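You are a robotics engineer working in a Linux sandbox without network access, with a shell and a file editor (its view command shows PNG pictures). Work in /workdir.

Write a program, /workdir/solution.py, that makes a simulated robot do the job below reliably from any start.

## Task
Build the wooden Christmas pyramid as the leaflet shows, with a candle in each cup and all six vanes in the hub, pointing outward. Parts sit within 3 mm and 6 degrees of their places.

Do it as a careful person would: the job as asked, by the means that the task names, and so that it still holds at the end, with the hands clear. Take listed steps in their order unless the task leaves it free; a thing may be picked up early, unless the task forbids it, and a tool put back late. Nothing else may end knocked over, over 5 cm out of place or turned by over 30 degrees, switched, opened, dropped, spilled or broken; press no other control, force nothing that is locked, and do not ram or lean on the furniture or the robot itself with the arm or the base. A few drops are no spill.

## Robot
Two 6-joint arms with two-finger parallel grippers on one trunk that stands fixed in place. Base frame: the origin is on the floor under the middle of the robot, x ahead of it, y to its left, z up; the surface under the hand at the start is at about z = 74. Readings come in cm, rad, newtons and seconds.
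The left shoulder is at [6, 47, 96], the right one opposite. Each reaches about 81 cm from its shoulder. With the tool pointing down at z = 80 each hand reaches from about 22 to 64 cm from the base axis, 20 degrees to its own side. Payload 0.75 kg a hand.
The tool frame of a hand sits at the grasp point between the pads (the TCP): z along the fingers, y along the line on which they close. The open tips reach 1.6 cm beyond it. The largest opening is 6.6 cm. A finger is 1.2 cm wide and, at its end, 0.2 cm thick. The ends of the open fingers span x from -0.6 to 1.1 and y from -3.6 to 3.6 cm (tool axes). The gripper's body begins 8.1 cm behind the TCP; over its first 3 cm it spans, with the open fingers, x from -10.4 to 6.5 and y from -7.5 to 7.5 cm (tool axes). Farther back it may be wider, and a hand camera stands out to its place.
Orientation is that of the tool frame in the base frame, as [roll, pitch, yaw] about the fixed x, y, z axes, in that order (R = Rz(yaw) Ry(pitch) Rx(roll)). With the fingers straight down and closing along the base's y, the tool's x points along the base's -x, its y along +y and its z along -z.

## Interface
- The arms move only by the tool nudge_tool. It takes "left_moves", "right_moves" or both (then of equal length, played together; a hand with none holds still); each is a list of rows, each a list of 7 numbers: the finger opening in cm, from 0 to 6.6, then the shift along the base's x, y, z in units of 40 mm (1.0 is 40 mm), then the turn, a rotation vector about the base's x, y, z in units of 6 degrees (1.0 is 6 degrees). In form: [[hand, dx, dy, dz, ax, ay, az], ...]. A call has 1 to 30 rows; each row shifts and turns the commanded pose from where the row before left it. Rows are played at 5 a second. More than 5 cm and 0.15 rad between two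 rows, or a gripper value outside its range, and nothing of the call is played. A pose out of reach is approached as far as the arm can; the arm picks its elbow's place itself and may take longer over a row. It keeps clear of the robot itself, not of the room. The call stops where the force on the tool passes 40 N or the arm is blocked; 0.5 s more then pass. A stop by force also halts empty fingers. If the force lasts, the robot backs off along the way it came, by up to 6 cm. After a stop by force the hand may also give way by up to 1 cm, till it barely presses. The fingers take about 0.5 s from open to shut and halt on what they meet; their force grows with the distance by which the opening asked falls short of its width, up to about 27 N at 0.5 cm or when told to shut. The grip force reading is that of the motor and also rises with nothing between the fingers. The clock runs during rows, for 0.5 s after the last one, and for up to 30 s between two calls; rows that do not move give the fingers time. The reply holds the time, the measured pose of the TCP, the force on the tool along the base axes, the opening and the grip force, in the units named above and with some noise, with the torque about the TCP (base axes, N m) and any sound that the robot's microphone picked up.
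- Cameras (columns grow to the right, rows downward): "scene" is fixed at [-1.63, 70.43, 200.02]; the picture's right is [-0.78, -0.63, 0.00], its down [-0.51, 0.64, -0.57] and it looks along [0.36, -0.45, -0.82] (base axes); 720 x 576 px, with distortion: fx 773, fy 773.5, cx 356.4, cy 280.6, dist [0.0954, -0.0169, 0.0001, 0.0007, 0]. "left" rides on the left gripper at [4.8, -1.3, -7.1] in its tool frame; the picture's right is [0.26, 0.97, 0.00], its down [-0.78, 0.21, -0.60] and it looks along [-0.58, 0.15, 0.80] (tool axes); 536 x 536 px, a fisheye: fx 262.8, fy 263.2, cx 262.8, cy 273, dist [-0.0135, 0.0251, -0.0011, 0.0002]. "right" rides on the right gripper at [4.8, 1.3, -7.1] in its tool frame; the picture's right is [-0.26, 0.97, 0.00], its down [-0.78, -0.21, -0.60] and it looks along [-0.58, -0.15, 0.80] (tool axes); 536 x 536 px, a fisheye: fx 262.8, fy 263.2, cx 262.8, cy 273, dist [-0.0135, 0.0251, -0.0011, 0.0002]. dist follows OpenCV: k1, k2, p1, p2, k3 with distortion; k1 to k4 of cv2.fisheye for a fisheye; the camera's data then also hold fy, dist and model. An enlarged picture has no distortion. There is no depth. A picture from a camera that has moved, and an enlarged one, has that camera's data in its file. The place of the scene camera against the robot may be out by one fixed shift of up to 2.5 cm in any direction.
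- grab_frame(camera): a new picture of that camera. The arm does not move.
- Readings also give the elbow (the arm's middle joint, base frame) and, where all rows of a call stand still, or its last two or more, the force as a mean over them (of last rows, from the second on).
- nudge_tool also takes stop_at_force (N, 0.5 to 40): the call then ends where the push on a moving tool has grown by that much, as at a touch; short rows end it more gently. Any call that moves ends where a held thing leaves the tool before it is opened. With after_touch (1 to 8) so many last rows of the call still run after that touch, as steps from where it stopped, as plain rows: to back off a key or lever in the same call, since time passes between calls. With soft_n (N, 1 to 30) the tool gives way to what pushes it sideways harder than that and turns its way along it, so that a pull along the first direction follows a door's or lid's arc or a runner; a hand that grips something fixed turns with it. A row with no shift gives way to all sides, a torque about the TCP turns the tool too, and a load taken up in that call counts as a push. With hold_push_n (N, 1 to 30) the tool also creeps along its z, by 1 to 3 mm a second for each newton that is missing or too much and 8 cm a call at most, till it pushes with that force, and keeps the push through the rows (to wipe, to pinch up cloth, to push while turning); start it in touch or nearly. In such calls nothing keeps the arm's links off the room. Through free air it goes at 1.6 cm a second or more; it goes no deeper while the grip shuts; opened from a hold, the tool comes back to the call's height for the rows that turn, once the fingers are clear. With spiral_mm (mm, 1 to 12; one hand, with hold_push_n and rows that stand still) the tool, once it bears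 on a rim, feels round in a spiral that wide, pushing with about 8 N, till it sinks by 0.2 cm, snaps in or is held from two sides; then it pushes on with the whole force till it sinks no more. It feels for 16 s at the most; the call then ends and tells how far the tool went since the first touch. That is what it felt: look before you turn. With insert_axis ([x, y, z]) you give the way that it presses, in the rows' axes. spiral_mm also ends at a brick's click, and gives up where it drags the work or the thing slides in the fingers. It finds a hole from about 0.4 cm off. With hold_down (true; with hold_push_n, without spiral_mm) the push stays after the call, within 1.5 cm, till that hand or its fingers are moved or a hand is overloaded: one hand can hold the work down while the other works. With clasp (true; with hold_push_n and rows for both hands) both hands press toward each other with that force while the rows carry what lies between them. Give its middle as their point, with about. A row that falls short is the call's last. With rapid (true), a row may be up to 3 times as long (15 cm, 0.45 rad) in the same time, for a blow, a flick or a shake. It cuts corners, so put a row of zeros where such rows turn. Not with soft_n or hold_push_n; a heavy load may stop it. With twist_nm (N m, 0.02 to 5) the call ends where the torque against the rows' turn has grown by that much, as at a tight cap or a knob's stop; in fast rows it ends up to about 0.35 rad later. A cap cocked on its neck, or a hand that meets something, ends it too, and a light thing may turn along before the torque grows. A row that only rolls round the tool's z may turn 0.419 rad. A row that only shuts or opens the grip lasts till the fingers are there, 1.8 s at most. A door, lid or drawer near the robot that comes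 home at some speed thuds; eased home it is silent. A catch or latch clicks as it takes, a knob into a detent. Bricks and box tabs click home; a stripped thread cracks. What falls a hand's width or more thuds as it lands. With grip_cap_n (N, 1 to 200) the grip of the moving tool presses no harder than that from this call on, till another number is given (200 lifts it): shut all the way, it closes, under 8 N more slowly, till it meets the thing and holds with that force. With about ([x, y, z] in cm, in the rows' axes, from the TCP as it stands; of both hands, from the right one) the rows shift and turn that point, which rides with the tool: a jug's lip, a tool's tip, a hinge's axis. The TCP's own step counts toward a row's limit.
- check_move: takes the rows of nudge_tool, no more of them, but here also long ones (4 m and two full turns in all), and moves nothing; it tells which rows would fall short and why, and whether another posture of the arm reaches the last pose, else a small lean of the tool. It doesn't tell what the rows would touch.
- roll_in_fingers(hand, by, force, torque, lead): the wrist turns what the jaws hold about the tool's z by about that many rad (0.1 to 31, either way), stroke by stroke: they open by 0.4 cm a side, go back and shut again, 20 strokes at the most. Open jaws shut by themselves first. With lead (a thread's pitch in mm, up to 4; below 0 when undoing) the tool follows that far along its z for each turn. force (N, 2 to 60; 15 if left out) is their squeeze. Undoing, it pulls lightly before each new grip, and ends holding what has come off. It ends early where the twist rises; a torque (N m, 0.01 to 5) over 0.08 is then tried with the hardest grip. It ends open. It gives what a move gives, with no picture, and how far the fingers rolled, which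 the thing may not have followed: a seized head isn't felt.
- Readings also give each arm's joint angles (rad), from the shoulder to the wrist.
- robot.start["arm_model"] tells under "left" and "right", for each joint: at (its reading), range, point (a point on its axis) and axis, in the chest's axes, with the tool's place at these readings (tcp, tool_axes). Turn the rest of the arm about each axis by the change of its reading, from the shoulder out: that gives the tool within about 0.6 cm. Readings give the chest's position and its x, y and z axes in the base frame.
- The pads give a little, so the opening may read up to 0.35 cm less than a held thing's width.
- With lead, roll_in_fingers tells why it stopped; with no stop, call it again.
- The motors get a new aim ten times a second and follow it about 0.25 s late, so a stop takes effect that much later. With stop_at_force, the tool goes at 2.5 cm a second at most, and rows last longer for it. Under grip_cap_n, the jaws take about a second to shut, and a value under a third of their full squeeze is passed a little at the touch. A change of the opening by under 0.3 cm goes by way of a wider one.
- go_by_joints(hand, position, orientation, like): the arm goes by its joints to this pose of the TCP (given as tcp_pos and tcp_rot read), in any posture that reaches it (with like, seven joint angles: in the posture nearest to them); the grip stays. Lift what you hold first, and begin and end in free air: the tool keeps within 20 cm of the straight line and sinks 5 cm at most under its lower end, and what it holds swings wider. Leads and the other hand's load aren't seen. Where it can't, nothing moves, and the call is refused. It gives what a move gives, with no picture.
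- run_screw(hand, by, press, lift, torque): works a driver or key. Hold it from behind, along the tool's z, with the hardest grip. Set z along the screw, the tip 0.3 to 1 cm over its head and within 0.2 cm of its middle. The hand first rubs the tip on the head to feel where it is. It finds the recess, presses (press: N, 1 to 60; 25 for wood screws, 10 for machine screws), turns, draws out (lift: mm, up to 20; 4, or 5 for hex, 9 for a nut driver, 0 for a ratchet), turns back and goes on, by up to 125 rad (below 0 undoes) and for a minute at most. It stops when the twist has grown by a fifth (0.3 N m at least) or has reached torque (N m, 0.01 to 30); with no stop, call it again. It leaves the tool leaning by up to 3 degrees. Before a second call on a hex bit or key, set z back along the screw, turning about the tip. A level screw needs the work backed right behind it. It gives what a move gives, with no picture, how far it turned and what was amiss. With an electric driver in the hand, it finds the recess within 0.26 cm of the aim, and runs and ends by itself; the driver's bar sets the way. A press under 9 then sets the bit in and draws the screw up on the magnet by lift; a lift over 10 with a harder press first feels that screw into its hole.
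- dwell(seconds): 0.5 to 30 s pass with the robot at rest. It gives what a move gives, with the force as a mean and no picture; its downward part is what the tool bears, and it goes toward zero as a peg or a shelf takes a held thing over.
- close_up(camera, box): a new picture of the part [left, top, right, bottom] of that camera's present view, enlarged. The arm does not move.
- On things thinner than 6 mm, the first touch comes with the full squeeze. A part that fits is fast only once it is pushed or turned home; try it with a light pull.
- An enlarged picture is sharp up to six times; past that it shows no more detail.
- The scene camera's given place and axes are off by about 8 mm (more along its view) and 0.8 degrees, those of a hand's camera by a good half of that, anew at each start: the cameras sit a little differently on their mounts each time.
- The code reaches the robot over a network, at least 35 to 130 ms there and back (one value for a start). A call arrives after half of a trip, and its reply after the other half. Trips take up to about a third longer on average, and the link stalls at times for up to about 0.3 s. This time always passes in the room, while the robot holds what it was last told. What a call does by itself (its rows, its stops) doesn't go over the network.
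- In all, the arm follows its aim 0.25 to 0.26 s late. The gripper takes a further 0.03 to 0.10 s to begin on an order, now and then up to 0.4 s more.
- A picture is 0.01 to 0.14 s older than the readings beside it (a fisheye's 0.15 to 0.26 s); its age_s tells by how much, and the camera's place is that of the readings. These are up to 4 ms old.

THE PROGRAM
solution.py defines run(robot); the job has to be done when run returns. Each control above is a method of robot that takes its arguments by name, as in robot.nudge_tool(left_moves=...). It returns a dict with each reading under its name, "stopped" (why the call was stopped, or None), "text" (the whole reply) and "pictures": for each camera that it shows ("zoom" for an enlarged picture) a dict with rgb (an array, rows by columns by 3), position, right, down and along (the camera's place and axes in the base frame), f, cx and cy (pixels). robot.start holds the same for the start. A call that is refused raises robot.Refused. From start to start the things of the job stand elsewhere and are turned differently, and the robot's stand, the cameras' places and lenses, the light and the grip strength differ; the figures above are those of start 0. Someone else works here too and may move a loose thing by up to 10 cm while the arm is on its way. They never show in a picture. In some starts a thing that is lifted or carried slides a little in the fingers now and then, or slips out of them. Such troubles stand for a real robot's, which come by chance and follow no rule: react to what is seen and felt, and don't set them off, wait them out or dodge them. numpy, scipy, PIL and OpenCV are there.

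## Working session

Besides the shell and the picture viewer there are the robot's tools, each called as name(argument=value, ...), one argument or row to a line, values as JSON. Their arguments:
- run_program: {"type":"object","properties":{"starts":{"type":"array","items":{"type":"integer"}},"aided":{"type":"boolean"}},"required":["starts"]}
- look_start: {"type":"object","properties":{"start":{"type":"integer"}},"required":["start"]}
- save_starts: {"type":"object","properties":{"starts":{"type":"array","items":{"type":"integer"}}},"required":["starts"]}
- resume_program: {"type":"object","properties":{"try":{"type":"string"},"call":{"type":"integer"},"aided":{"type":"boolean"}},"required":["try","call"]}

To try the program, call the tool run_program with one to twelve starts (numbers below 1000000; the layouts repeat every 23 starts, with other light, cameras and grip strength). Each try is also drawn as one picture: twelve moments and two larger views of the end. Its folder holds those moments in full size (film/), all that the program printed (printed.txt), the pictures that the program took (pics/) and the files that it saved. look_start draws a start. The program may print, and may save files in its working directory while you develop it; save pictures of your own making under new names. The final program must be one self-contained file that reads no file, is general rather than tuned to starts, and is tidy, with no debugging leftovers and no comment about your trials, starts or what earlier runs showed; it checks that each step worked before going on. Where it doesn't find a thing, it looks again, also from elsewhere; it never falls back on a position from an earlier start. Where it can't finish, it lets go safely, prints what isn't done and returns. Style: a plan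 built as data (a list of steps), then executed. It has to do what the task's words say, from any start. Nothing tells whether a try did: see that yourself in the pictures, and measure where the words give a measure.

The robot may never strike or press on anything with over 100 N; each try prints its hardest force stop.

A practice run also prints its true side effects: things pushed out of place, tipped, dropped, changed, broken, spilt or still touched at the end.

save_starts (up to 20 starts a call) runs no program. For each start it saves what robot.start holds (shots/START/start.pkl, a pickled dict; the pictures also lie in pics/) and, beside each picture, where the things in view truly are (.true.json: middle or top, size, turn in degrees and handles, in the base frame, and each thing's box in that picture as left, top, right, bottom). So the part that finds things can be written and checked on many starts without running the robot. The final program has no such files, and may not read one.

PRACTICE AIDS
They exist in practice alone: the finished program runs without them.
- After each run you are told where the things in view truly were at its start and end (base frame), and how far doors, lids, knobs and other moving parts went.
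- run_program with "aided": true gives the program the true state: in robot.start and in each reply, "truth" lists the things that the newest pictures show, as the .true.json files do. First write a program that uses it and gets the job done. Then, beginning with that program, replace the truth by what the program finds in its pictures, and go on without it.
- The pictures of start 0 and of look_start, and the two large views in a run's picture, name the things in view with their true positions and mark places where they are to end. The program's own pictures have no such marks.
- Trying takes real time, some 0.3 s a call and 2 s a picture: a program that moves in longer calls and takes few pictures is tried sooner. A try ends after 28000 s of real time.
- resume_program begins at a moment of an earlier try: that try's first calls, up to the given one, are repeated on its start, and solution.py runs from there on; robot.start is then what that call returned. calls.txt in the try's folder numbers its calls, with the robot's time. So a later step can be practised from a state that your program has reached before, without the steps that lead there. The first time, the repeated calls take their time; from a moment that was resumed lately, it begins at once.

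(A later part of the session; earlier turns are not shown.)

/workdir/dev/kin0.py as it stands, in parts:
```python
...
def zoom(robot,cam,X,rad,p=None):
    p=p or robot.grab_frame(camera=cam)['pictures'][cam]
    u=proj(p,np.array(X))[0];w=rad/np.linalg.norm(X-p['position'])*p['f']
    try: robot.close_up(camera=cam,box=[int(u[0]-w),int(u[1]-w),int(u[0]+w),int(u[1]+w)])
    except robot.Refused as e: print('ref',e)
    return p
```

View /workdir/m.png

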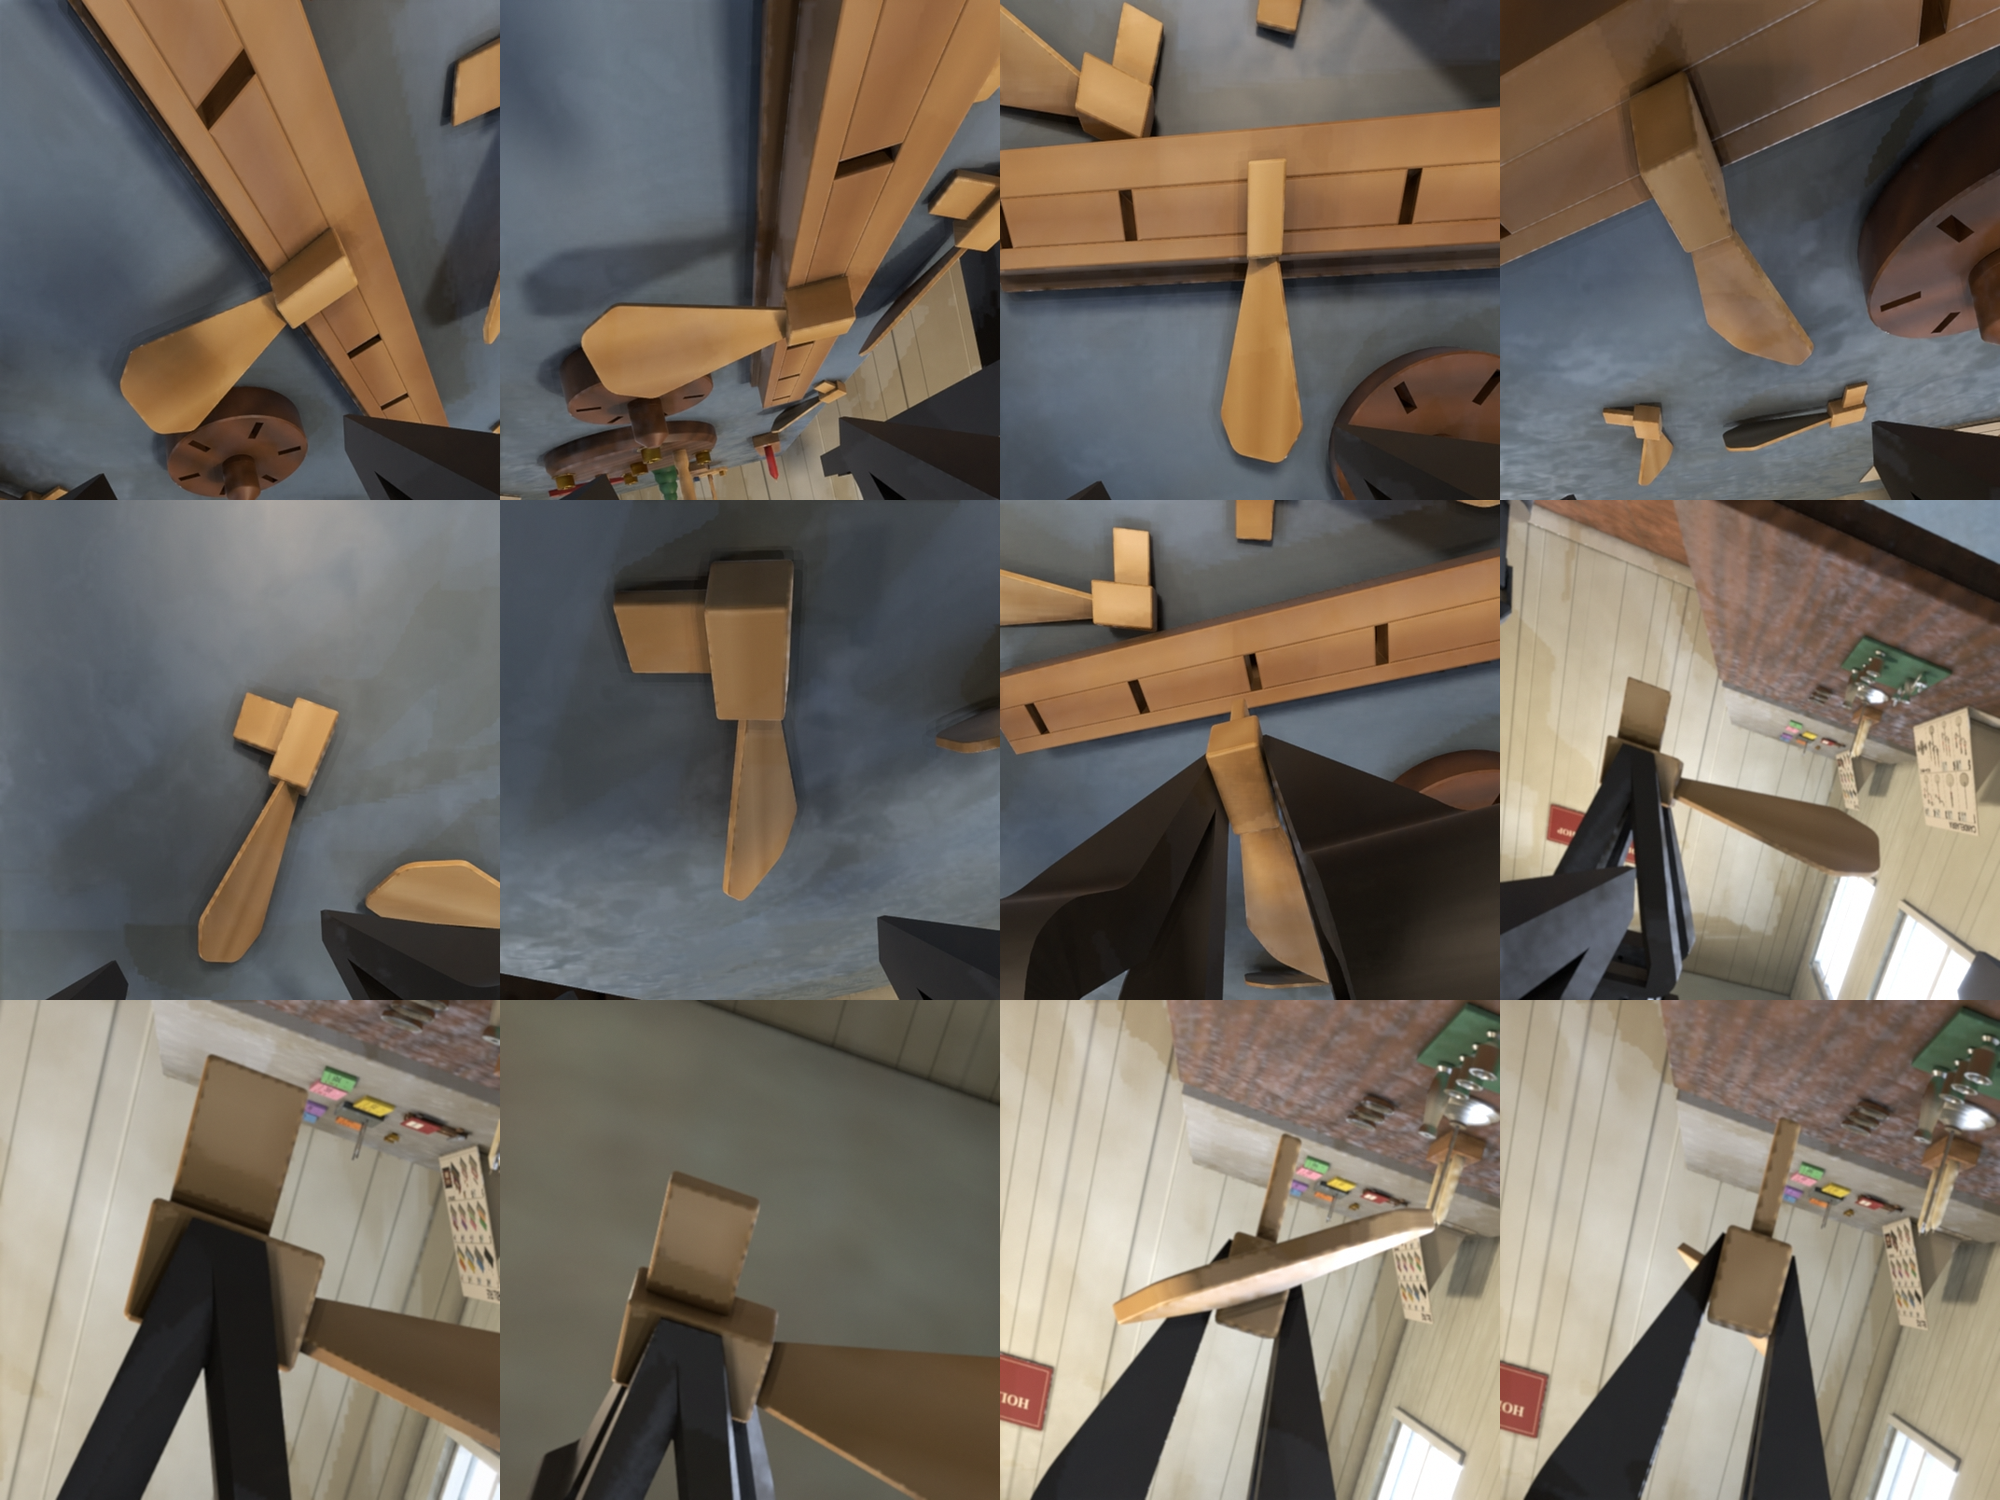

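View /workdir/m0.png

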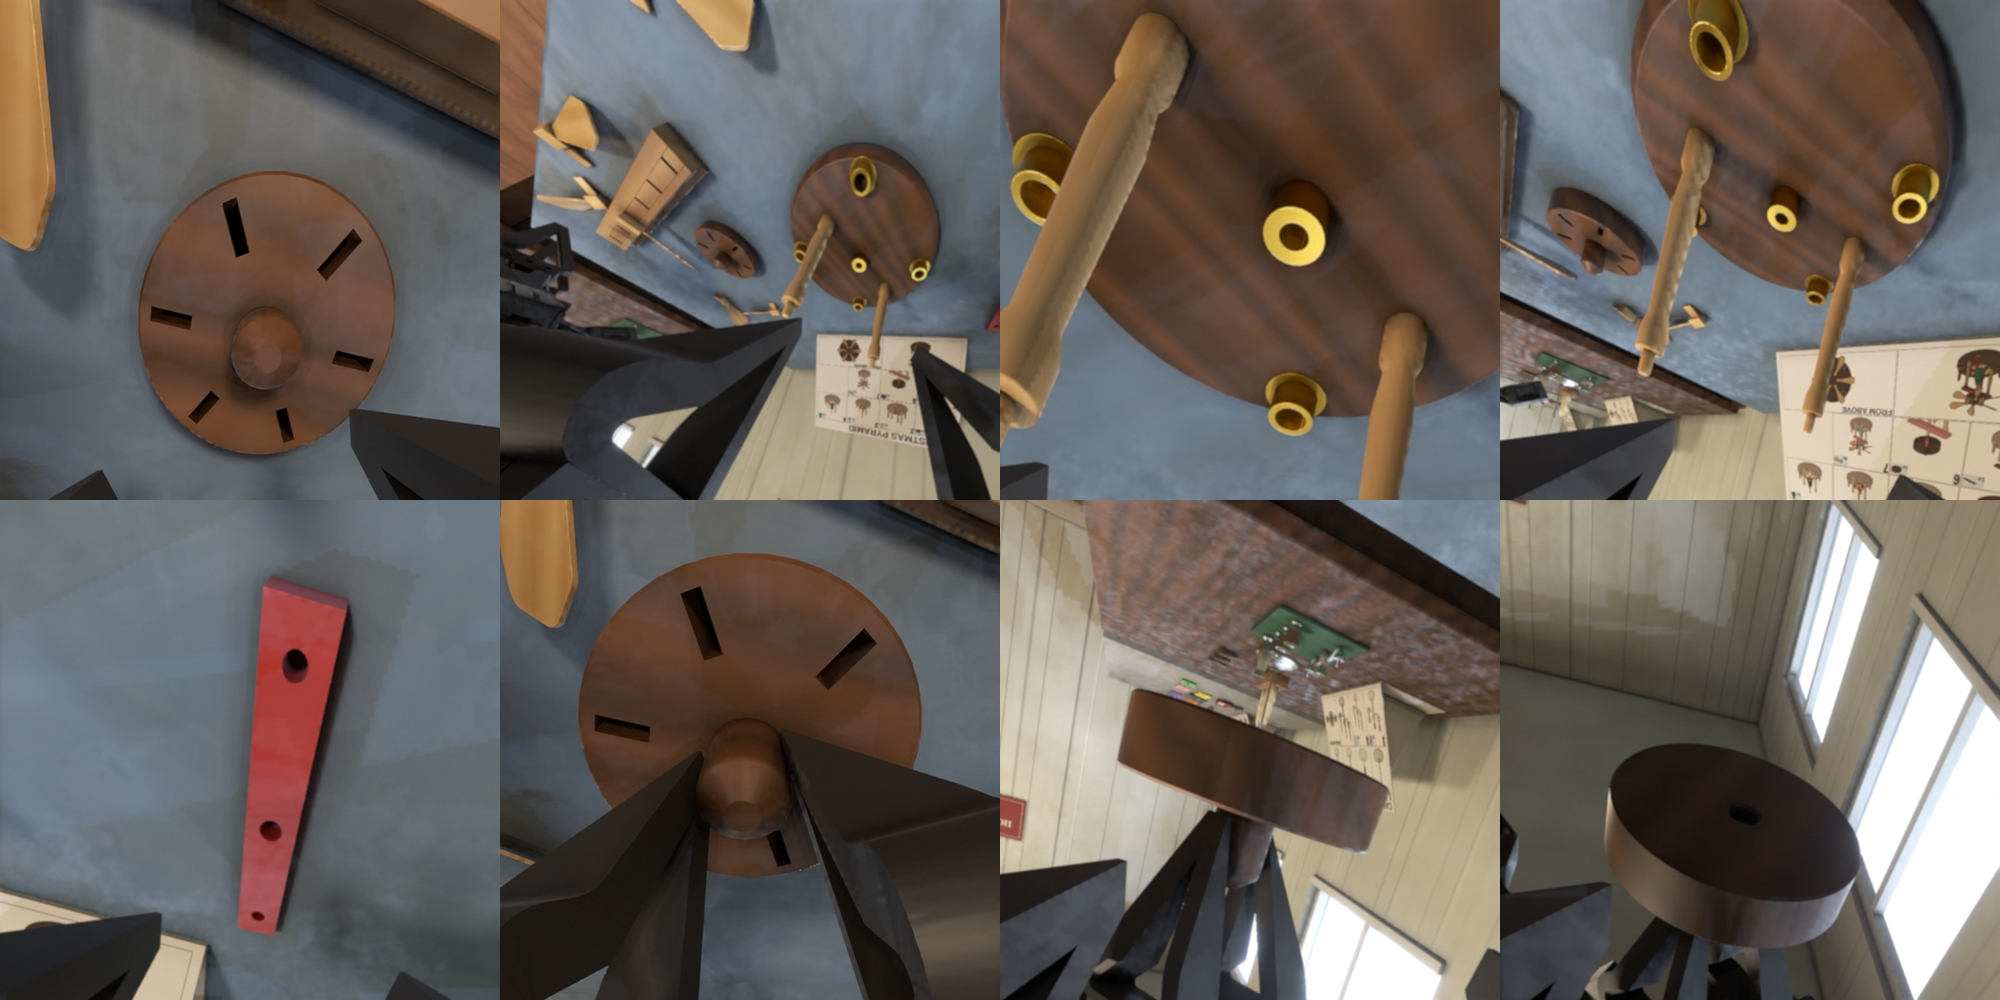

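```bash
mkdir -p /workdir/src && cd /workdir && cat > src/10_geometry.py <<'E'
# ---------------------------------------------------------------- geometry (cm, rad)

X, Y, Z = np.eye(3)
DEG = np.pi / 180
TABLE = 74.0


def unit(v):
    v = np.asarray(v, float)
    return v / (np.sqrt((v * v).sum(-1, keepdims=True)) + 1e-12)


def turn(vector):
    return cv2.Rodrigues(np.asarray(vector, float))[0]


def turn_vector(R):
    return Rotation.from_matrix(R).as_rotvec()


def turn_onto(a, b):
    """The smallest rotation that takes the direction a to the direction b."""
    axis = np.cross(a, b)
    if norm(axis) < 1e-9:
        return np.eye(3) if a @ b > 0 else turn(np.pi * unit(np.cross(a, [0.3, 0.8, 0.5])))
    return turn(unit(axis) * np.arctan2(norm(axis), a @ b))


def angle(a, b):
    return float(np.arccos(np.clip(unit(a) @ unit(b), -1, 1)))


def pose(R=None, p=(0, 0, 0)):
    T = np.eye(4)
    if R is not None:
        T[:3, :3] = R
    T[:3, 3] = p
    return T


def inverse(T):
    return pose(T[:3, :3].T, -T[:3, 3] @ T[:3, :3])


def shifted(T, shift):
    return pose(T[:3, :3], T[:3, 3] + shift)


def place(T, points):
    return np.asarray(points, float) @ T[:3, :3].T + T[:3, 3]


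def unplace(T, points):
    return (np.asarray(points, float) - T[:3, 3]) @ T[:3, :3]


def twist(v):
    return pose(turn(v[3:]), v[:3])


def gap(A, B):
    """Shift and rotation vector from pose A to pose B, in the outer axes."""
    return B[:3, 3] - A[:3, 3], turn_vector(B[:3, :3] @ A[:3, :3].T)


def blend(A, B, share):
    shift, spin = gap(A, B)
    return pose(turn(spin * share) @ A[:3, :3], A[:3, 3] + shift * share)


def ring(count, phase=0.0):
    a = (np.arange(count) + phase) * 2 * np.pi / count
    return np.c_[np.cos(a), np.sin(a), 0 * a]


def shares(length, spacing, least=1):
    count = max(least, int(round(length / spacing)))
    return (np.arange(count) + 0.5) / count


def ramp(value, low, high):
    return np.clip((value - low) / (high - low), 0, 1)


E
cat > src/20_shape.py <<'E'
# ---------------------------------------------------------------- shapes

PALE, DARK, RED, GREEN, BRASS, BLACK, PAPER, HOLE = range(8)


class Shape:
    """A rigid body as edges to look for, surface points and convex solids."""

    def __init__(self):
        self.edges, self.limbs, self.skin, self.hulls = [], [], [], []

    def edge(self, points, along, first, second, colour, bevel=0.0):
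        """Edge points between two faces, given by their normals."""
        ones = np.ones((len(points), 1))
        self.edges.append(np.hstack([points, ones * along, ones * first, ones * second, ones * colour, ones * bevel]))

    def line(self, a, b, first, second, colour, bevel=0.0):
        length = norm(b - a)
        points = a + shares(length, 0.2 + length / 25, 2)[:, None] * (b - a)
        self.edge(points, unit(b - a), first, second, colour, bevel)

    def cover(self, points, normals, colour):
        ones = np.ones((len(points), 1))
        self.skin.append(np.hstack([points, ones * normals, ones * colour]))

    def turned(self, profile, colour, at=(0, 0, 0)):
        """A lathe part; the profile lists (radius, height) from the foot up."""
        path = np.array([(0, profile[0][1]), *profile, (0, profile[-1][1])], float)
        steps = np.diff(path, axis=0)
        normals = unit(steps[:, ::-1] * [1, -1])
        run = []
        for i, (r, z) in enumerate(profile):
            a, b = normals[i], normals[i + 1]
            bend = np.arctan2(a[0] * b[1] - a[1] * b[0], a @ b)
            if abs(bend) > 0.6:
                out = ring(int(16 + 7 * r))
                self.edge(at + r * out + z * Z, np.cross(Z, out), a[0] * out + a[1] * Z, b[0] * out + b[1] * Z, colour)
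            run.append(at + r * ring(24 if r > 3 else 10) + z * Z)
            if bend < -0.01 or i == len(profile) - 1:
                if np.ptp(np.vstack(run)[:, 2]) > 0.05:
                    self.hulls.append(np.vstack(run))
                run = run[-1:]
        for start, step, n in zip(path, steps, normals):
            if abs(n[0]) > 0.5 and norm(step) > 0.25:
                for r, z in start + shares(norm(step), 0.25 + norm(step) / 25)[:, None] * step:
                    self.limbs.append([[*(at + z * Z), r, *n, colour]])
            for r, z in start + shares(norm(step), 0.7 + norm(step) / 15)[:, None] * step:
                out = ring(int(5 + 4 * r), z)
                self.cover(at + r * out + z * Z, n[0] * out + n[1] * Z, colour)
        return self

    def prism(self, outline, low, high, colour, T=np.eye(4), bevel=0.0):
        """A convex outline, listed anticlockwise, drawn up from low to high."""
        flat = np.array(outline, float)
        foot, top = (place(T, np.c_[flat, np.full(len(flat), z)]) for z in (low, high))
        up = T[:3, 2]
        sides = unit(np.cross(np.roll(foot, -1, 0) - foot, up))
        for i, side in enumerate(sides):
            j = (i + 1) % len(flat)
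            self.line(foot[i], foot[j], side, -up, colour, bevel)
            self.line(top[i], top[j], side, up, colour, bevel)
            self.line(foot[i], top[i], sides[i - 1], side, colour, bevel)
            for s in shares(high - low, 0.7):
                spread = shares(norm(foot[j] - foot[i]), 0.9)[:, None] * (foot[j] - foot[i])
                self.cover(foot[i] + spread + s * (high - low) * up, side, colour)
        size = np.ptp(flat, axis=0)
        grid = np.meshgrid(*(flat[:, k].min() + size[k] * shares(size[k], 0.45 + size[k] / 30) for k in (0, 1)))
        face = place(T, np.c_[grid[0].ravel(), grid[1].ravel(), np.full(grid[0].size, low)])
        face = face[(face @ sides.T < (foot * sides).sum(1)).all(1)]
        self.cover(face, -up, colour)
        self.cover(face + (high - low) * up, up, colour)
        self.hulls.append(np.vstack([foot, top]))
        return self

    def box(self, low, high, colour, bevel=0.0):
        outline = [(low[0], low[1]), (high[0], low[1]), (high[0], high[1]), (low[0], high[1])]
        return self.prism(outline, low[2], high[2], colour, bevel=bevel)

    def bore(self, at, radius, facing=Z):
        out = ring(16)
        self.edge(at + radius * out, np.cross(Z, out), facing, -out, HOLE)
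        return self

    def slot(self, T, length, width):
        corners = place(T, np.array([(-1, -1, 0), (1, -1, 0), (1, 1, 0), (-1, 1, 0)]) * [length / 2, width / 2, 0])
        for a, b in zip(corners, np.roll(corners, -1, 0)):
            self.line(a, b, Z, unit(np.cross(Z, b - a)), HOLE)
        return self

    def done(self):
        self.edges, self.skin = np.vstack(self.edges), np.vstack(self.skin)
        self.limbs = np.vstack(self.limbs) if self.limbs else np.zeros((0, 7))
        self.solids = [np.unique(ConvexHull(h).equations.round(4) + 0.0, axis=0) for h in self.hulls]
        self.middles = np.array([(h.min(0) + h.max(0)) / 2 for h in self.hulls])
        self.radii = np.array([norm(h - m, axis=1).max() for h, m in zip(self.hulls, self.middles)])
        self.corners = np.vstack(self.hulls)
        self.low, self.high = self.corners.min(0), self.corners.max(0)
        self.middle = (self.low + self.high) / 2
        self.radius = norm(self.corners - self.middle, axis=1).max()
        cloud = np.vstack([self.corners, self.edges[:, :3], self.skin[:, :3]])
        self.cloud = cloud[np.unique(np.round(cloud / (0.3 + self.radius / 22)), axis=0, return_index=True)[1]]
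        return self

    def hides(self, eye, points, margin):
        """Which points lie behind or inside the body, seen from the eye."""
        hidden = np.zeros(len(points), bool)
        rays = points - eye
        to = self.middles - eye
        near = (to * to).sum(1) - (unit(rays) @ to.T) ** 2 < (self.radii + max(margin, 0)) ** 2
        for k in np.flatnonzero(near.any(0)):
            pick = np.flatnonzero(near[:, k] & ~hidden)
            planes = self.solids[k]
            rate = rays[pick] @ planes[:, :3].T + 1e-12
            cut = (margin - planes[:, :3] @ eye - planes[:, 3]) / rate
            enter = np.where(rate < 0, cut, 0).max(1, initial=0)
            hidden[pick] = enter < np.where(rate > 0, cut, 1).min(1, initial=1)
        return hidden

    def distance(self, points, limit):
        """A lower bound of the distance to the nearest of the points, up to the limit."""
        points = points[((points > self.low - limit) & (points < self.high + limit)).all(1)]
        if len(points):
            for planes in self.solids:
                limit = min(limit, (points @ planes[:, :3].T + planes[:, 3]).max(1).min())
        return limit

    def outline(self, eye):
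        """Edge points that face the eye: place, direction, outward side, colour, whether on the silhouette."""
        P, along, first, second = (self.edges[:, k:k + 3] for k in (0, 3, 6, 9))
        colour, bevel = self.edges[:, 12], self.edges[:, 13:]
        view = unit(eye - P)
        a, b = (first * view).sum(1), (second * view).sum(1)
        hole = colour == HOLE
        side = unit(np.cross(view, along))
        side *= np.sign((side * np.where(hole[:, None], second, first + second)).sum(1, keepdims=True) + 1e-9)
        rim = (np.minimum(a, b) < 0) & ~hole
        keep = np.where(hole, a > 0.15, (np.maximum(a, b) > 0) & (rim | (np.minimum(a, b) > 0.2)))
        keep &= np.abs((along * view).sum(1)) < 0.97
        core = (first + second) / (1 + (first * second).sum(1, keepdims=True))
        P = P + bevel * (np.where(rim[:, None], side, unit(core)) - core)
        centre, r, nr, nz = self.limbs[:, :3], *self.limbs[:, 3:6].T
        to = eye - centre
        cosine = (nr * r - nz * to[:, 2]) / (nr * np.hypot(to[:, 0], to[:, 1]) + 1e-9)
        found = [(P[keep], along[keep], side[keep], colour[keep], rim[keep])]
        keep = np.abs(cosine) < 0.9
        for way in (-1, 1):
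            a = np.arctan2(to[:, 1], to[:, 0]) + way * np.arccos(np.clip(cosine, -1, 1))
            out = np.c_[np.cos(a), np.sin(a), 0 * a]
            limb = (centre + r[:, None] * out, nr[:, None] * Z - nz[:, None] * out,
                    nr[:, None] * out + nz[:, None] * Z, self.limbs[:, 6], keep)
            found.append([v[keep] for v in limb])
        return [np.concatenate(v) for v in zip(*found)]


E
cat > dev/head.py <<'E'
import cv2
import numpy as np
from numpy.linalg import norm
from scipy.spatial import ConvexHull
from scipy.spatial.transform import Rotation
E
cd runs; python3 - <<'E'
from PIL import Image
M=Image.new('RGB',(1440,1158))
for k,f in enumerate(['008_start19/pics/008_zoom.png','008_start19/pics/009_zoom.png','008_start11/pics/008_zoom.png','008_start11/pics/009_zoom.png']):
    M.paste(Image.open(f),(k%2*720,k//2*579))
M.save('../m.png')
E
cat 008_start19/pics/008_zoom.json
```

```text
{"position": [29.0, 73.72, 150.93], "right": [-0.908, -0.4189, 0.0], "down": [-0.2961, 0.6419, -0.7073], "along": [0.2963, -0.6422, -0.7069], "f": 3116.0, "cx": 210.0, "cy": 331.2, "age_s": 0.073}
```

View /workdir/m.png

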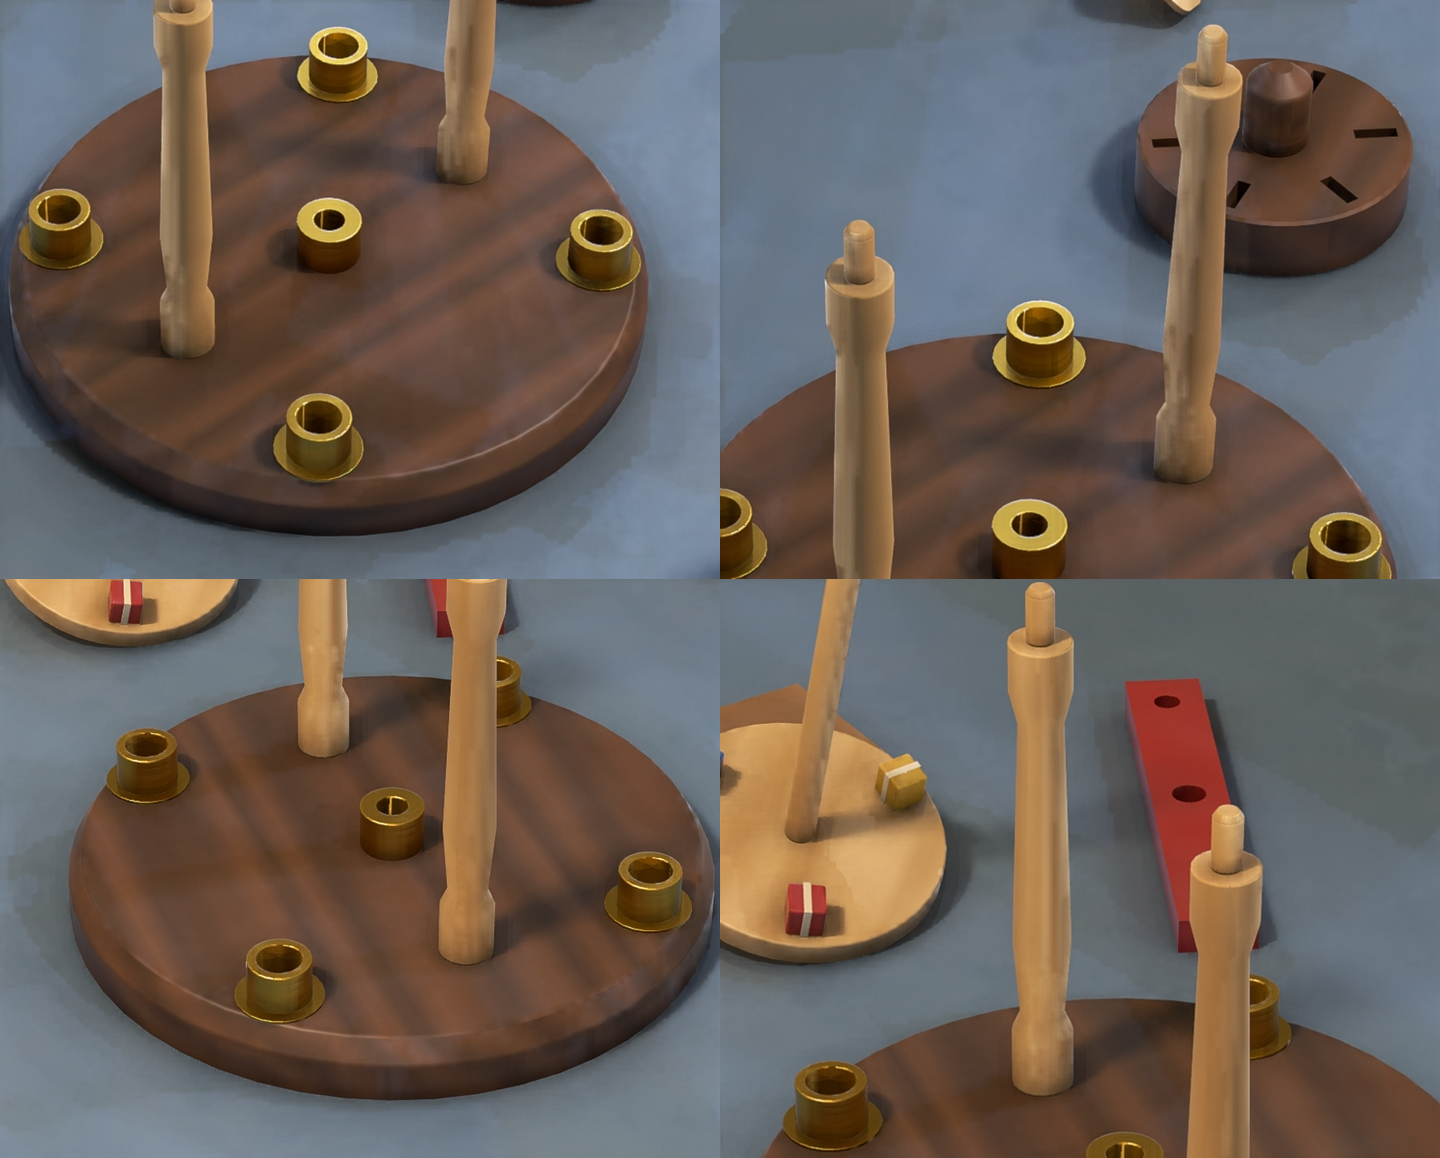

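```bash
cd /workdir && cat > src/40_view.py <<'E'
# ---------------------------------------------------------------- pictures

def likeness(rgb):
    """How well colours match each material, along a new last axis."""
    level = np.log(rgb + np.float32(8))
    rg, gb, light = level[..., 0] - level[..., 1], level[..., 1] - level[..., 2], rgb.max(-1)
    wood = ramp(rg + gb, 0.12, 0.35) * ramp(rg, 0.02, 0.12) * ramp(rg - gb, 0.8, 0.55)
    return np.stack([
        wood * ramp(gb - rg, -0.2, -0.05),
        ramp(rg, 0.03, 0.15) * ramp(rg - gb, 0.85, 0.6) * ramp(gb - rg, 0.3, 0.1),
        ramp(rg - gb, 0.3, 0.55) * ramp(rg, 0.3, 0.5),
        ramp(gb - rg, 0.2, 0.4) * ramp(rg, -0.02, -0.12),
        ramp(gb - rg, 0.1, 0.3) * ramp(gb, 0.35, 0.6) * ramp(rg, -0.15, -0.05),
        ramp(light, 100, 70) * ramp(np.abs(rg) + np.abs(gb), 0.5, 0.3),
        ramp(light, 100, 140) * ramp(rg + gb, -0.1, 0) * ramp(rg + gb, 0.6, 0.45),
        np.ones_like(rg)], -1)


class View:
    """One picture with its lens; the node carries the place of its camera."""

    def __init__(self, picture, node):
        self.node = node
        self.rgb = cv2.GaussianBlur(np.asarray(picture["rgb"], np.float32), (0, 0), 0.7)
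        self.size = np.array(self.rgb.shape[1::-1])
        self.focal = np.array([picture["f"], picture.get("fy", picture["f"])])
        self.centre = np.array([picture["cx"], picture["cy"]])
        self.fisheye = picture.get("model") == "fisheye"
        self.dist = picture.get("dist")

    def project(self, points):
        """Pixels of points in the camera's axes."""
        flat, depth, k = points[..., :2], points[..., 2:], self.dist
        if self.fisheye:
            r = norm(flat, axis=-1, keepdims=True) + 1e-9
            a = np.arctan2(r, depth)
            flat = flat / r * a * np.polyval([*k[3::-1], 1], np.minimum(a * a, 2.5))
        else:
            flat = flat / np.maximum(depth, 0.01)
            if k is not None:
                r2 = np.minimum((flat * flat).sum(-1, keepdims=True), 1.5)
                skew = np.array([k[3], k[2]])
                flat = flat * (1 + k[0] * r2 + k[1] * r2 * r2 + 2 * (flat @ skew)[..., None]) + r2 * skew
        return flat * self.focal + self.centre

    def holds(self, pixels, border=3):
        inside = ((pixels > border) & (pixels < self.size - 1 - border)).all(-1)
        if self.fisheye:
            inside &= norm((pixels - self.centre) / self.focal, axis=-1) < 1.03
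        return inside

    def sample(self, pixels):
        flat = pixels.reshape(len(pixels), -1, 2).astype(np.float32)
        found = cv2.remap(self.rgb, flat, None, cv2.INTER_LINEAR, borderMode=cv2.BORDER_REPLICATE)
        return found.reshape(*pixels.shape[:-1], 3)

    def frames(self, points, along, side):
        """Pixel, outward normal in the picture and pixels per cm for edge points in the camera's axes."""
        pixels = self.project(points)
        normals = unit(self.project(points + 1e-3 * along) - pixels)[:, ::-1] * [1, -1]
        scale = ((self.project(points + 1e-3 * side) - pixels) * normals).sum(1) * 1e3
        return pixels, normals * np.sign(scale)[:, None], np.abs(scale)

    def edges_near(self, pixels, normals, colour, rim, reach):
        """The likeliest edges on each normal: their offsets in pixels and their weights."""
        steps = np.arange(-reach - 5, reach + 6)
        lines = pixels[:, None] + steps[:, None] * normals[:, None]
        beside = (normals[:, ::-1] * [1, -1])[:, None, None] * np.array([-2.5, -0.8, 0.8, 2.5])[:, None]
        strips = self.sample(lines[:, :, None] + beside)
        profile = strips.mean(2)
        level = uniform_filter1d(profile, 13, axis=1, mode="nearest")[:, 1:-1] + 14

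        def contrast(change):
            grey = change.mean(-1, keepdims=True)
            return np.sqrt(grey[..., 0] ** 2 + 3 * ((change - grey) ** 2).sum(-1))

        change = profile[:, 2:] - profile[:, :-2]
        level = level[:, 4:-4]
        before, power, after = (contrast(change[:, 4 + k:change.shape[1] - 4 + k] / level) for k in (-1, 0, 1))
        askew = contrast((strips[:, 5:-5, 3] - strips[:, 5:-5, 0]) / level) / 2.5
        match = likeness(profile)[np.arange(len(pixels)), :, colour]
        inner, outer = match[:, 2:-8], match[:, 8:-2]
        match = np.where(rim[:, None], inner * (1 - 0.5 * outer), 0.6 * np.minimum(inner, outer))
        match = np.where(colour[:, None] == HOLE, change[:, 4:-4].sum(-1) < 0, match)
        weight = (0.06 + match) * power ** 2 / (power ** 2 + 0.008) * ramp(askew / (power + 1e-6), 0.7, 0.3)
        weight *= (power > before) & (power >= after) & (power > 0.03)
        offset = steps[5:-5] + np.clip((after - before) / (2 * (2 * power - before - after) + 1e-6), -0.5, 0.5)
        best = np.argsort(-weight, axis=1)[:, :4]
        return np.take_along_axis(offset, best, 1), np.take_along_axis(weight, best, 1)


E
sed -i 's/^from scipy.spatial import ConvexHull/from scipy.ndimage import uniform_filter1d\nfrom scipy.spatial import ConvexHull/' dev/head.py
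cat > dev/geofit.py <<'E'
import sys,json,glob,os
for f in ['dev/head.py','src/10_geometry.py','src/20_shape.py','src/40_view.py']: exec(open('/workdir/'+f).read())
np.set_printoptions(precision=3,suppress=True,linewidth=200)
def load(p):
    d=json.load(open(p[:-4]+'.json'));d['rgb']=cv2.imread(p)[...,::-1]
    v=View(d,None);u,_,w=np.linalg.svd(np.c_[d['right'],d['down'],d['along']]);v.T=pose(u@w,d['position']);v.name=p;return v
class P(dict):
    __getattr__=dict.__getitem__
def base(p):
    s=Shape().turned([(11,0),(11,p.h1),(p.r2,p.h2)],DARK)
    for a in (1,-1):
        for b in (1,-1):
            at=np.array([a*p.cx,b*p.cy,0]);s.turned([(p.rd,p.hd-.06),(p.rd,p.hd),(p.rc,p.hd),(p.rc,p.hc)],BRASS,at).bore(at+p.hc*Z,p.ri)
        s.turned([(p.p1,p.h2),(p.p1,p.z1),(p.p2,p.z2),(p.p3,p.z3),(p.p4,p.z4),(p.p1,p.z5),(p.p1,p.z6),(p.pg,p.z6),(p.pg,p.z7-.14),(p.pg-.14,p.z7)],PALE,np.array([a*p.px,0,0]))
    return s.turned([(p.rb,p.h2),(p.rb,p.hb)],BRASS).bore(p.hb*Z,p.rbi)
def hub(p):
    s=Shape().turned([(4.6,0),(4.6,p.h-p.c),(4.6-p.c,p.h),(p.rk,p.h),(p.rk,p.hk),(p.rt,p.ht)],DARK).bore(0*Z,p.rb,-Z)
    for k in range(6): s.slot(pose(turn(Z*k*60*DEG))@pose(None,[p.sr,0,p.h]),p.sl,p.sw)
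    return s
def vane(p):
    s=Shape().box([p.x0,-p.w,0],[p.x1,p.w,p.h],PALE,0.06).box([-p.tl,-p.tw,-p.td],[p.tl,p.tw,0],PALE,0.05)
    o=[(p.x1-.01,p.b0),(p.xa,p.b1),(p.xb,p.b2),(p.x0+p.L,p.b3)]
    o=[(x,-y) for x,y in o]+o[::-1]
    return s.prism(o,-p.t,p.t,PALE,pose(turn(X*p.tw_),[0,p.by,p.bz]),0.04)
def bar(p):
    s=Shape().box([-8,-p.w,0],[8,p.w,p.h],RED)
    for x,r in ((-p.px,p.r1),(p.px,p.r1),(0,p.r0)): s.bore(x*X+p.h*Z,r).bore(x*X,r,-Z)
    return s
def fir(p):
    return Shape().turned([(2.6,0),(p.r1,p.z1),(p.r2,p.z2),(p.r3,p.z2),(p.r4,p.z4),(p.r5,p.z5),(p.r6,p.z5),(p.r7,p.z7),(p.r8,p.z8),(p.r9,p.z8),(p.ra,p.za),(p.rb,8)],GREEN).bore(8*Z,p.ri).bore(0*Z,p.ri,-Z)
def spindle(p):
    return Shape().turned([(p.r-p.c,0),(p.r,p.c),(p.r,p.z0),(4.8,p.z0),(4.8,p.z1),(p.r,p.z1),(p.r,p.L-p.c),(p.r-p.c,p.L)],PALE)
def cblock(p):
    s=Shape().box([-8.5,-2.2,0],[8.5,2.2,2],PALE)
    for x in (-6,-2,2,6): s.turned([(p.r,0.5),(p.r,0.5+p.z1),(p.rt,.5+p.z2)],RED,x*X).bore(x*X+2*Z,p.ri)
    return s
def rack(p):
    s=Shape().box([-p.l,-p.w,0],[p.l,p.w,p.h],PALE,.05)
    for x in np.arange(-12.5,13,5): s.slot(pose(None,[x,0,p.h]),p.sw,p.sl)
    return s
M={'base':(base,P(h1=1.5,r2=10.6,h2=1.8,cx=6.6,cy=6.6,rd=1.47,hd=1.9,rc=1.06,hc=3.3,ri=.75,p1=.9,p2=.72,p3=.87,p4=.72,z1=3.7,z2=4.4,z3=7,z4=13.7,z5=14.8,z6=16.4,z7=18.1,pg=.4,px=6,rb=1.1,hb=3.3,rbi=.55)),
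'hub':(hub,P(h=2.2,c=.1,rk=1.1,hk=4.4,rt=.4,ht=5.2,rb=.56,sr=3.4,sl=1.5,sw=.42)),
'vane':(vane,P(x0=-.9,x1=1.5,w=.6,h=1.6,tl=.7,tw=.15,td=1.8,b0=.5,xa=7,b1=2.1,xb=8.7,b2=1.5,b3=.7,L=10.1,t=.15,tw_=0.6,by=0,bz=.9)),
'crossbar':(bar,P(w=1.3,h=1.2,px=6,r1=.47,r0=.6)),
'fir':(fir,P(r1=2.5,z1=.9,r2=1.95,z2=2.2,r3=2.15,r4=2.05,z4=3.1,r5=1.55,z5=4.3,r6=1.75,r7=1.65,z7=5.1,r8=1.2,z8=6.3,r9=1.3,ra=1.25,za=7,rb=.8,ri=.57)),
'spindle':(spindle,P(r=.5,c=.15,z0=1.7,z1=2.5,L=19.8)),
'candle block':(cblock,P(r=.7,z1=6,rt=.15,z2=6.7,ri=.8)),
'vane block':(rack,P(l=14,w=1.6,h=2.6,sw=.42,sl=1.5))}
def light(s):
    s.edges=np.vstack(s.edges);s.limbs=np.vstack(s.limbs) if s.limbs else np.zeros((0,7));return s
def meas(s,v,T,reach):
    C=inverse(v.T)@T;eye=inverse(C)[:3,3]
    Pt,al,sd,col,rim=s.outline(eye);R=C[:3,:3]
    px,n,sc=v.frames(place(C,Pt),al@R.T,sd@R.T)
    k=v.holds(px)&~s.hides(eye,Pt+0.03*sd+0.06*unit(eye-Pt),-0.015)
    o,w=v.edges_near(px[k],n[k],col[k].astype(int),rim[k],reach)
    return dict(k=k,P=Pt[k],sd=sd[k],sc=sc[k],px=px[k],n=n[k],o=o,w=w,eye=eye,col=col[k],al=al[k],rim=rim[k])
def em(J,o,w,H0,g0,sigs):
    x=np.zeros(J.shape[1])
    for sg in sigs:
        r=o-(J@x)[:,None];l=w*np.exp(-r*r/2/sg**2);l/=l.sum(1,keepdims=True)+0.1
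        a=l.sum(1)/sg**2;H=H0+J.T@(J*a[:,None]);x=np.linalg.solve(H,g0+J.T@((l*o).sum(1)/sg**2))
    return x,l.sum(1),H,(l*r).sum(1)/(l.sum(1)+1e-9)
def coarse(s,v,T):
    C=inverse(v.T)@T;eye=inverse(C)[:3,3]
    Pt,al,sd,col,rim=s.outline(eye);R=C[:3,:3]
    px,n,sc=v.frames(place(C,Pt),al@R.T,sd@R.T);k=rim&~s.hides(eye,Pt+0.03*sd+0.06*unit(eye-Pt),-0.015)
    L=cv2.GaussianBlur(likeness(v.rgb),(0,0),3);r=int(np.median(sc)*3.5)
    g=np.stack(np.meshgrid(np.arange(-r,r,4),np.arange(-r,r,4)),-1).reshape(-1,1,2)
    def at(p): p=np.clip(p,0,v.size-1).astype(int);return L[p[...,1],p[...,0],col[k].astype(int)]
    sco=(at(px[k]-5*n[k]+g)-at(px[k]+5*n[k]+g)).sum(1);b=g[sco.argmax(),0]
    d=place(C,s.middle)[2]
    return shifted(T,v.T[:3,:2]@(b/v.focal*d)),sco.max()/k.sum()
def pj(m): return m['sc'][:,None]*np.c_[m['sd'],np.cross(m['P'],m['sd'])]
def fitpose(s,v,T,reaches=(30,20,12,8),rs=.03):
    for r in reaches:
        m=meas(s,v,T,r);x,l,H,_=em(pj(m),m['o'],m['w'],np.diag([1,1,1]+[1/rs**2]*3)*1.,np.zeros(6),np.geomspace(r/2,r/6,8));T=T@twist(x)
    return T,l.mean()
def draw(s,v,T):
    m=meas(s,v,T,4);im=np.ascontiguousarray(v.rgb[...,::-1].astype(np.uint8))
    for p,o,w in zip(m['px'],m['o'],m['w']): cv2.circle(im,tuple((p*8).round().astype(int)),10,(0,255,0) if ((abs(o)<1.5)*w).max()>.15 else (255,0,255),-1,cv2.LINE_AA,3)
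    return im
def fitshape(name,obs,fixed=()):
    f,p=M[name];keys=[k for k in p if k not in fixed];p0=P(p)
    for it,r in enumerate([14,14,10,10,8,6,6,5,5]):
        s=f(p).done();D=[]
        for k in keys:
            q=P(p);q[k]+=1e-6;D.append(light(f(q)))
        Js=[];O=[];W=[];n=len(keys)+6*len(obs)
        for i,(v,T) in enumerate(obs):
            m=meas(s,v,T,r);J=np.zeros((len(m['P']),n));J[:,len(keys)+6*i:][:,:6]=pj(m)
            for j,d in enumerate(D):
                Q=d.outline(m['eye'])[0]
                if len(Q)==len(m['k']): J[:,j]=np.clip(((Q[m['k']]-m['P'])*m['sd']).sum(1)*1e6,-10,10)*m['sc']
            Js.append(J);O.append(m['o']);W.append(m['w'])
        H0=np.diag([30.]*len(keys)+[1,1,1,3000,3000,3000]*len(obs))
        x,l,H,res=em(np.vstack(Js),np.vstack(O),np.vstack(W),H0,np.zeros(n),np.geomspace(r/2.5,r/5,6))
        for j,k in enumerate(keys): p[k]+=x[j]+1e-4*np.random.randn()
        obs=[(v,T@twist(x[len(keys)+6*i:][:6])) for i,(v,T) in enumerate(obs)]
    print(name,len(obs),'inl %.2f rms %.2f'%(l.mean(),np.sqrt((l*res**2).sum()/l.sum())),' '.join(f'{k}={p[k]:.3f}' for k in keys))
    return obs,f(p).done()
def sceneobs(name):
    f,p=M[name]
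    for k in p: p[k]+=1e-4*np.random.randn()
    s=f(p).done();obs=[]
    for d in sorted(glob.glob('/workdir/runs/008_start*')):
        zs=sorted(glob.glob(d+'/pics/*zoom.png'));i=0
        for t in json.load(open(d+'/truth.json')):
            if 'small' in t['name']: continue
            n=3 if 'base' in t['name'] else 1
            if t['name'].endswith(name):
                if name=='vane block': print(t)
                for z in zs[i:i+n]:
                    v=load(z);c=[]
                    if name=='vane' and t['tilt'] not in (2,76): continue
                    for ax in ([X] if t['tilt']<3 else ring(12) if name!='vane' else [X,-X]):
                      for yw in ([0,30] if name=='hub' else [0]):
                        R=turn(Z*(t['yaw']+yw)*DEG)@turn(ax*t['tilt']*DEG);T=pose(R,t['centre']-R@s.middle)
                        c.append(coarse(s,v,T))
                    T,sc=max(c,key=lambda a:a[1]);T,l=fitpose(s,v,T)
                    if l>0.35: obs.append((v,T))
            i+=n
    return obs
if __name__=='__main__':
    ims=[]
    for name in sys.argv[1:]:
        obs,s=fitshape(name,sceneobs(name),['L'] if name=='vane' else [])
        for v,T in [obs[i] for i in np.linspace(0,len(obs)-1,max(1,8//len(sys.argv[1:]))+1).astype(int)[:-1]+len(obs)//4*(len(sys.argv)>4)]: ims.append(cv2.resize(draw(s,v,T),(500,402),interpolation=cv2.INTER_AREA))
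    ims+=[0*ims[0]]*(-len(ims)%4)
    cv2.imwrite('/workdir/m.png',np.vstack([np.hstack(ims[i:i+4]) for i in range(0,len(ims),4)]))
E
time python3 dev/geofit.py base hub vane crossbar fir spindle 'candle block' 2>&1 | tail -20; grep -h -o '"name": "[a-z]* block"[^}]*' shots/*/pics/*.true.json | sed 's/"centre[^]]*]//; s/"yaw.*//' | sort | uniq -c;  python3 -c "
import json,glob
print({(t['name'],tuple(t['size'])) for f in glob.glob('shots/*/pics/*.true.json') for t in json.load(open(f))['things']})"
```

```text
base 23 inl 0.77 rms 0.48 h1=1.349 r2=10.514 h2=2.198 cx=6.520 cy=6.521 rd=1.428 hd=2.324 rc=1.036 hc=3.706 ri=0.717 p1=0.894 p2=0.655 p3=0.851 p4=0.651 z1=4.023 z2=4.704 z3=7.035 z4=14.047 z5=15.041 z6=16.542 z7=18.157 pg=0.393 px=6.416 rb=1.075 hb=3.705 rbi=0.514
hub 7 inl 0.63 rms 0.44 h=2.218 c=0.101 rk=1.085 hk=4.543 rt=0.397 ht=5.142 rb=0.560 sr=3.403 sl=1.453 sw=0.474
vane 40 inl 0.75 rms 0.54 x0=-0.897 x1=1.496 w=0.578 h=1.595 tl=0.701 tw=0.174 td=1.899 b0=0.547 xa=7.390 b1=2.095 xb=8.912 b2=1.432 b3=0.993 t=0.124 tw_=0.560 by=-0.007 bz=0.900
crossbar 8 inl 0.83 rms 0.31 w=1.297 h=1.192 px=6.402 r1=0.448 r0=0.568
fir 7 inl 0.71 rms 0.51 r1=2.611 z1=0.877 r2=2.195 z2=1.994 r3=2.193 r4=2.205 z4=2.869 r5=1.802 z5=3.998 r6=1.799 r7=1.803 z7=4.898 r8=1.291 z8=5.986 r9=1.298 ra=1.303 za=6.876 rb=0.703 ri=0.558
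spindle 8 inl 0.74 rms 0.39 r=0.491 c=0.126 z0=1.629 z1=2.413 L=19.930
candle block 7 inl 0.71 rms 0.48 r=0.688 z1=6.427 rt=0.210 z2=7.266 ri=0.818
     45 "name": "candle block", , "size": [17.0, 4.4, 2.0], 
      3 "name": "spindle block", , "size": [7.0, 7.0, 2.0], 
     33 "name": "vane block", , "size": [29.0, 4.0, 2.6], 
{('small red candle', (1.4, 1.4, 7.2)), ('spindle block', (7.0, 7.0, 2.0)), ('red crossbar', (16.0, 2.6, 1.2)), ('turned fir', (5.2, 5.2, 8.0)), ('pyramid base', (22.0, 22.0, 18.1)), ('carousel spindle', (9.6, 9.6, 19.8)), ('vane block', (29.0, 4.0, 2.6)), ('candle block', (17.0, 4.4, 2.0)), ('fan hub', (9.2, 9.2, 5.2)), ('fan vane', (10.1, 3.6, 4.0))}
real	0m37.089s
user	0m40.218s
sys	0m0.910s
```

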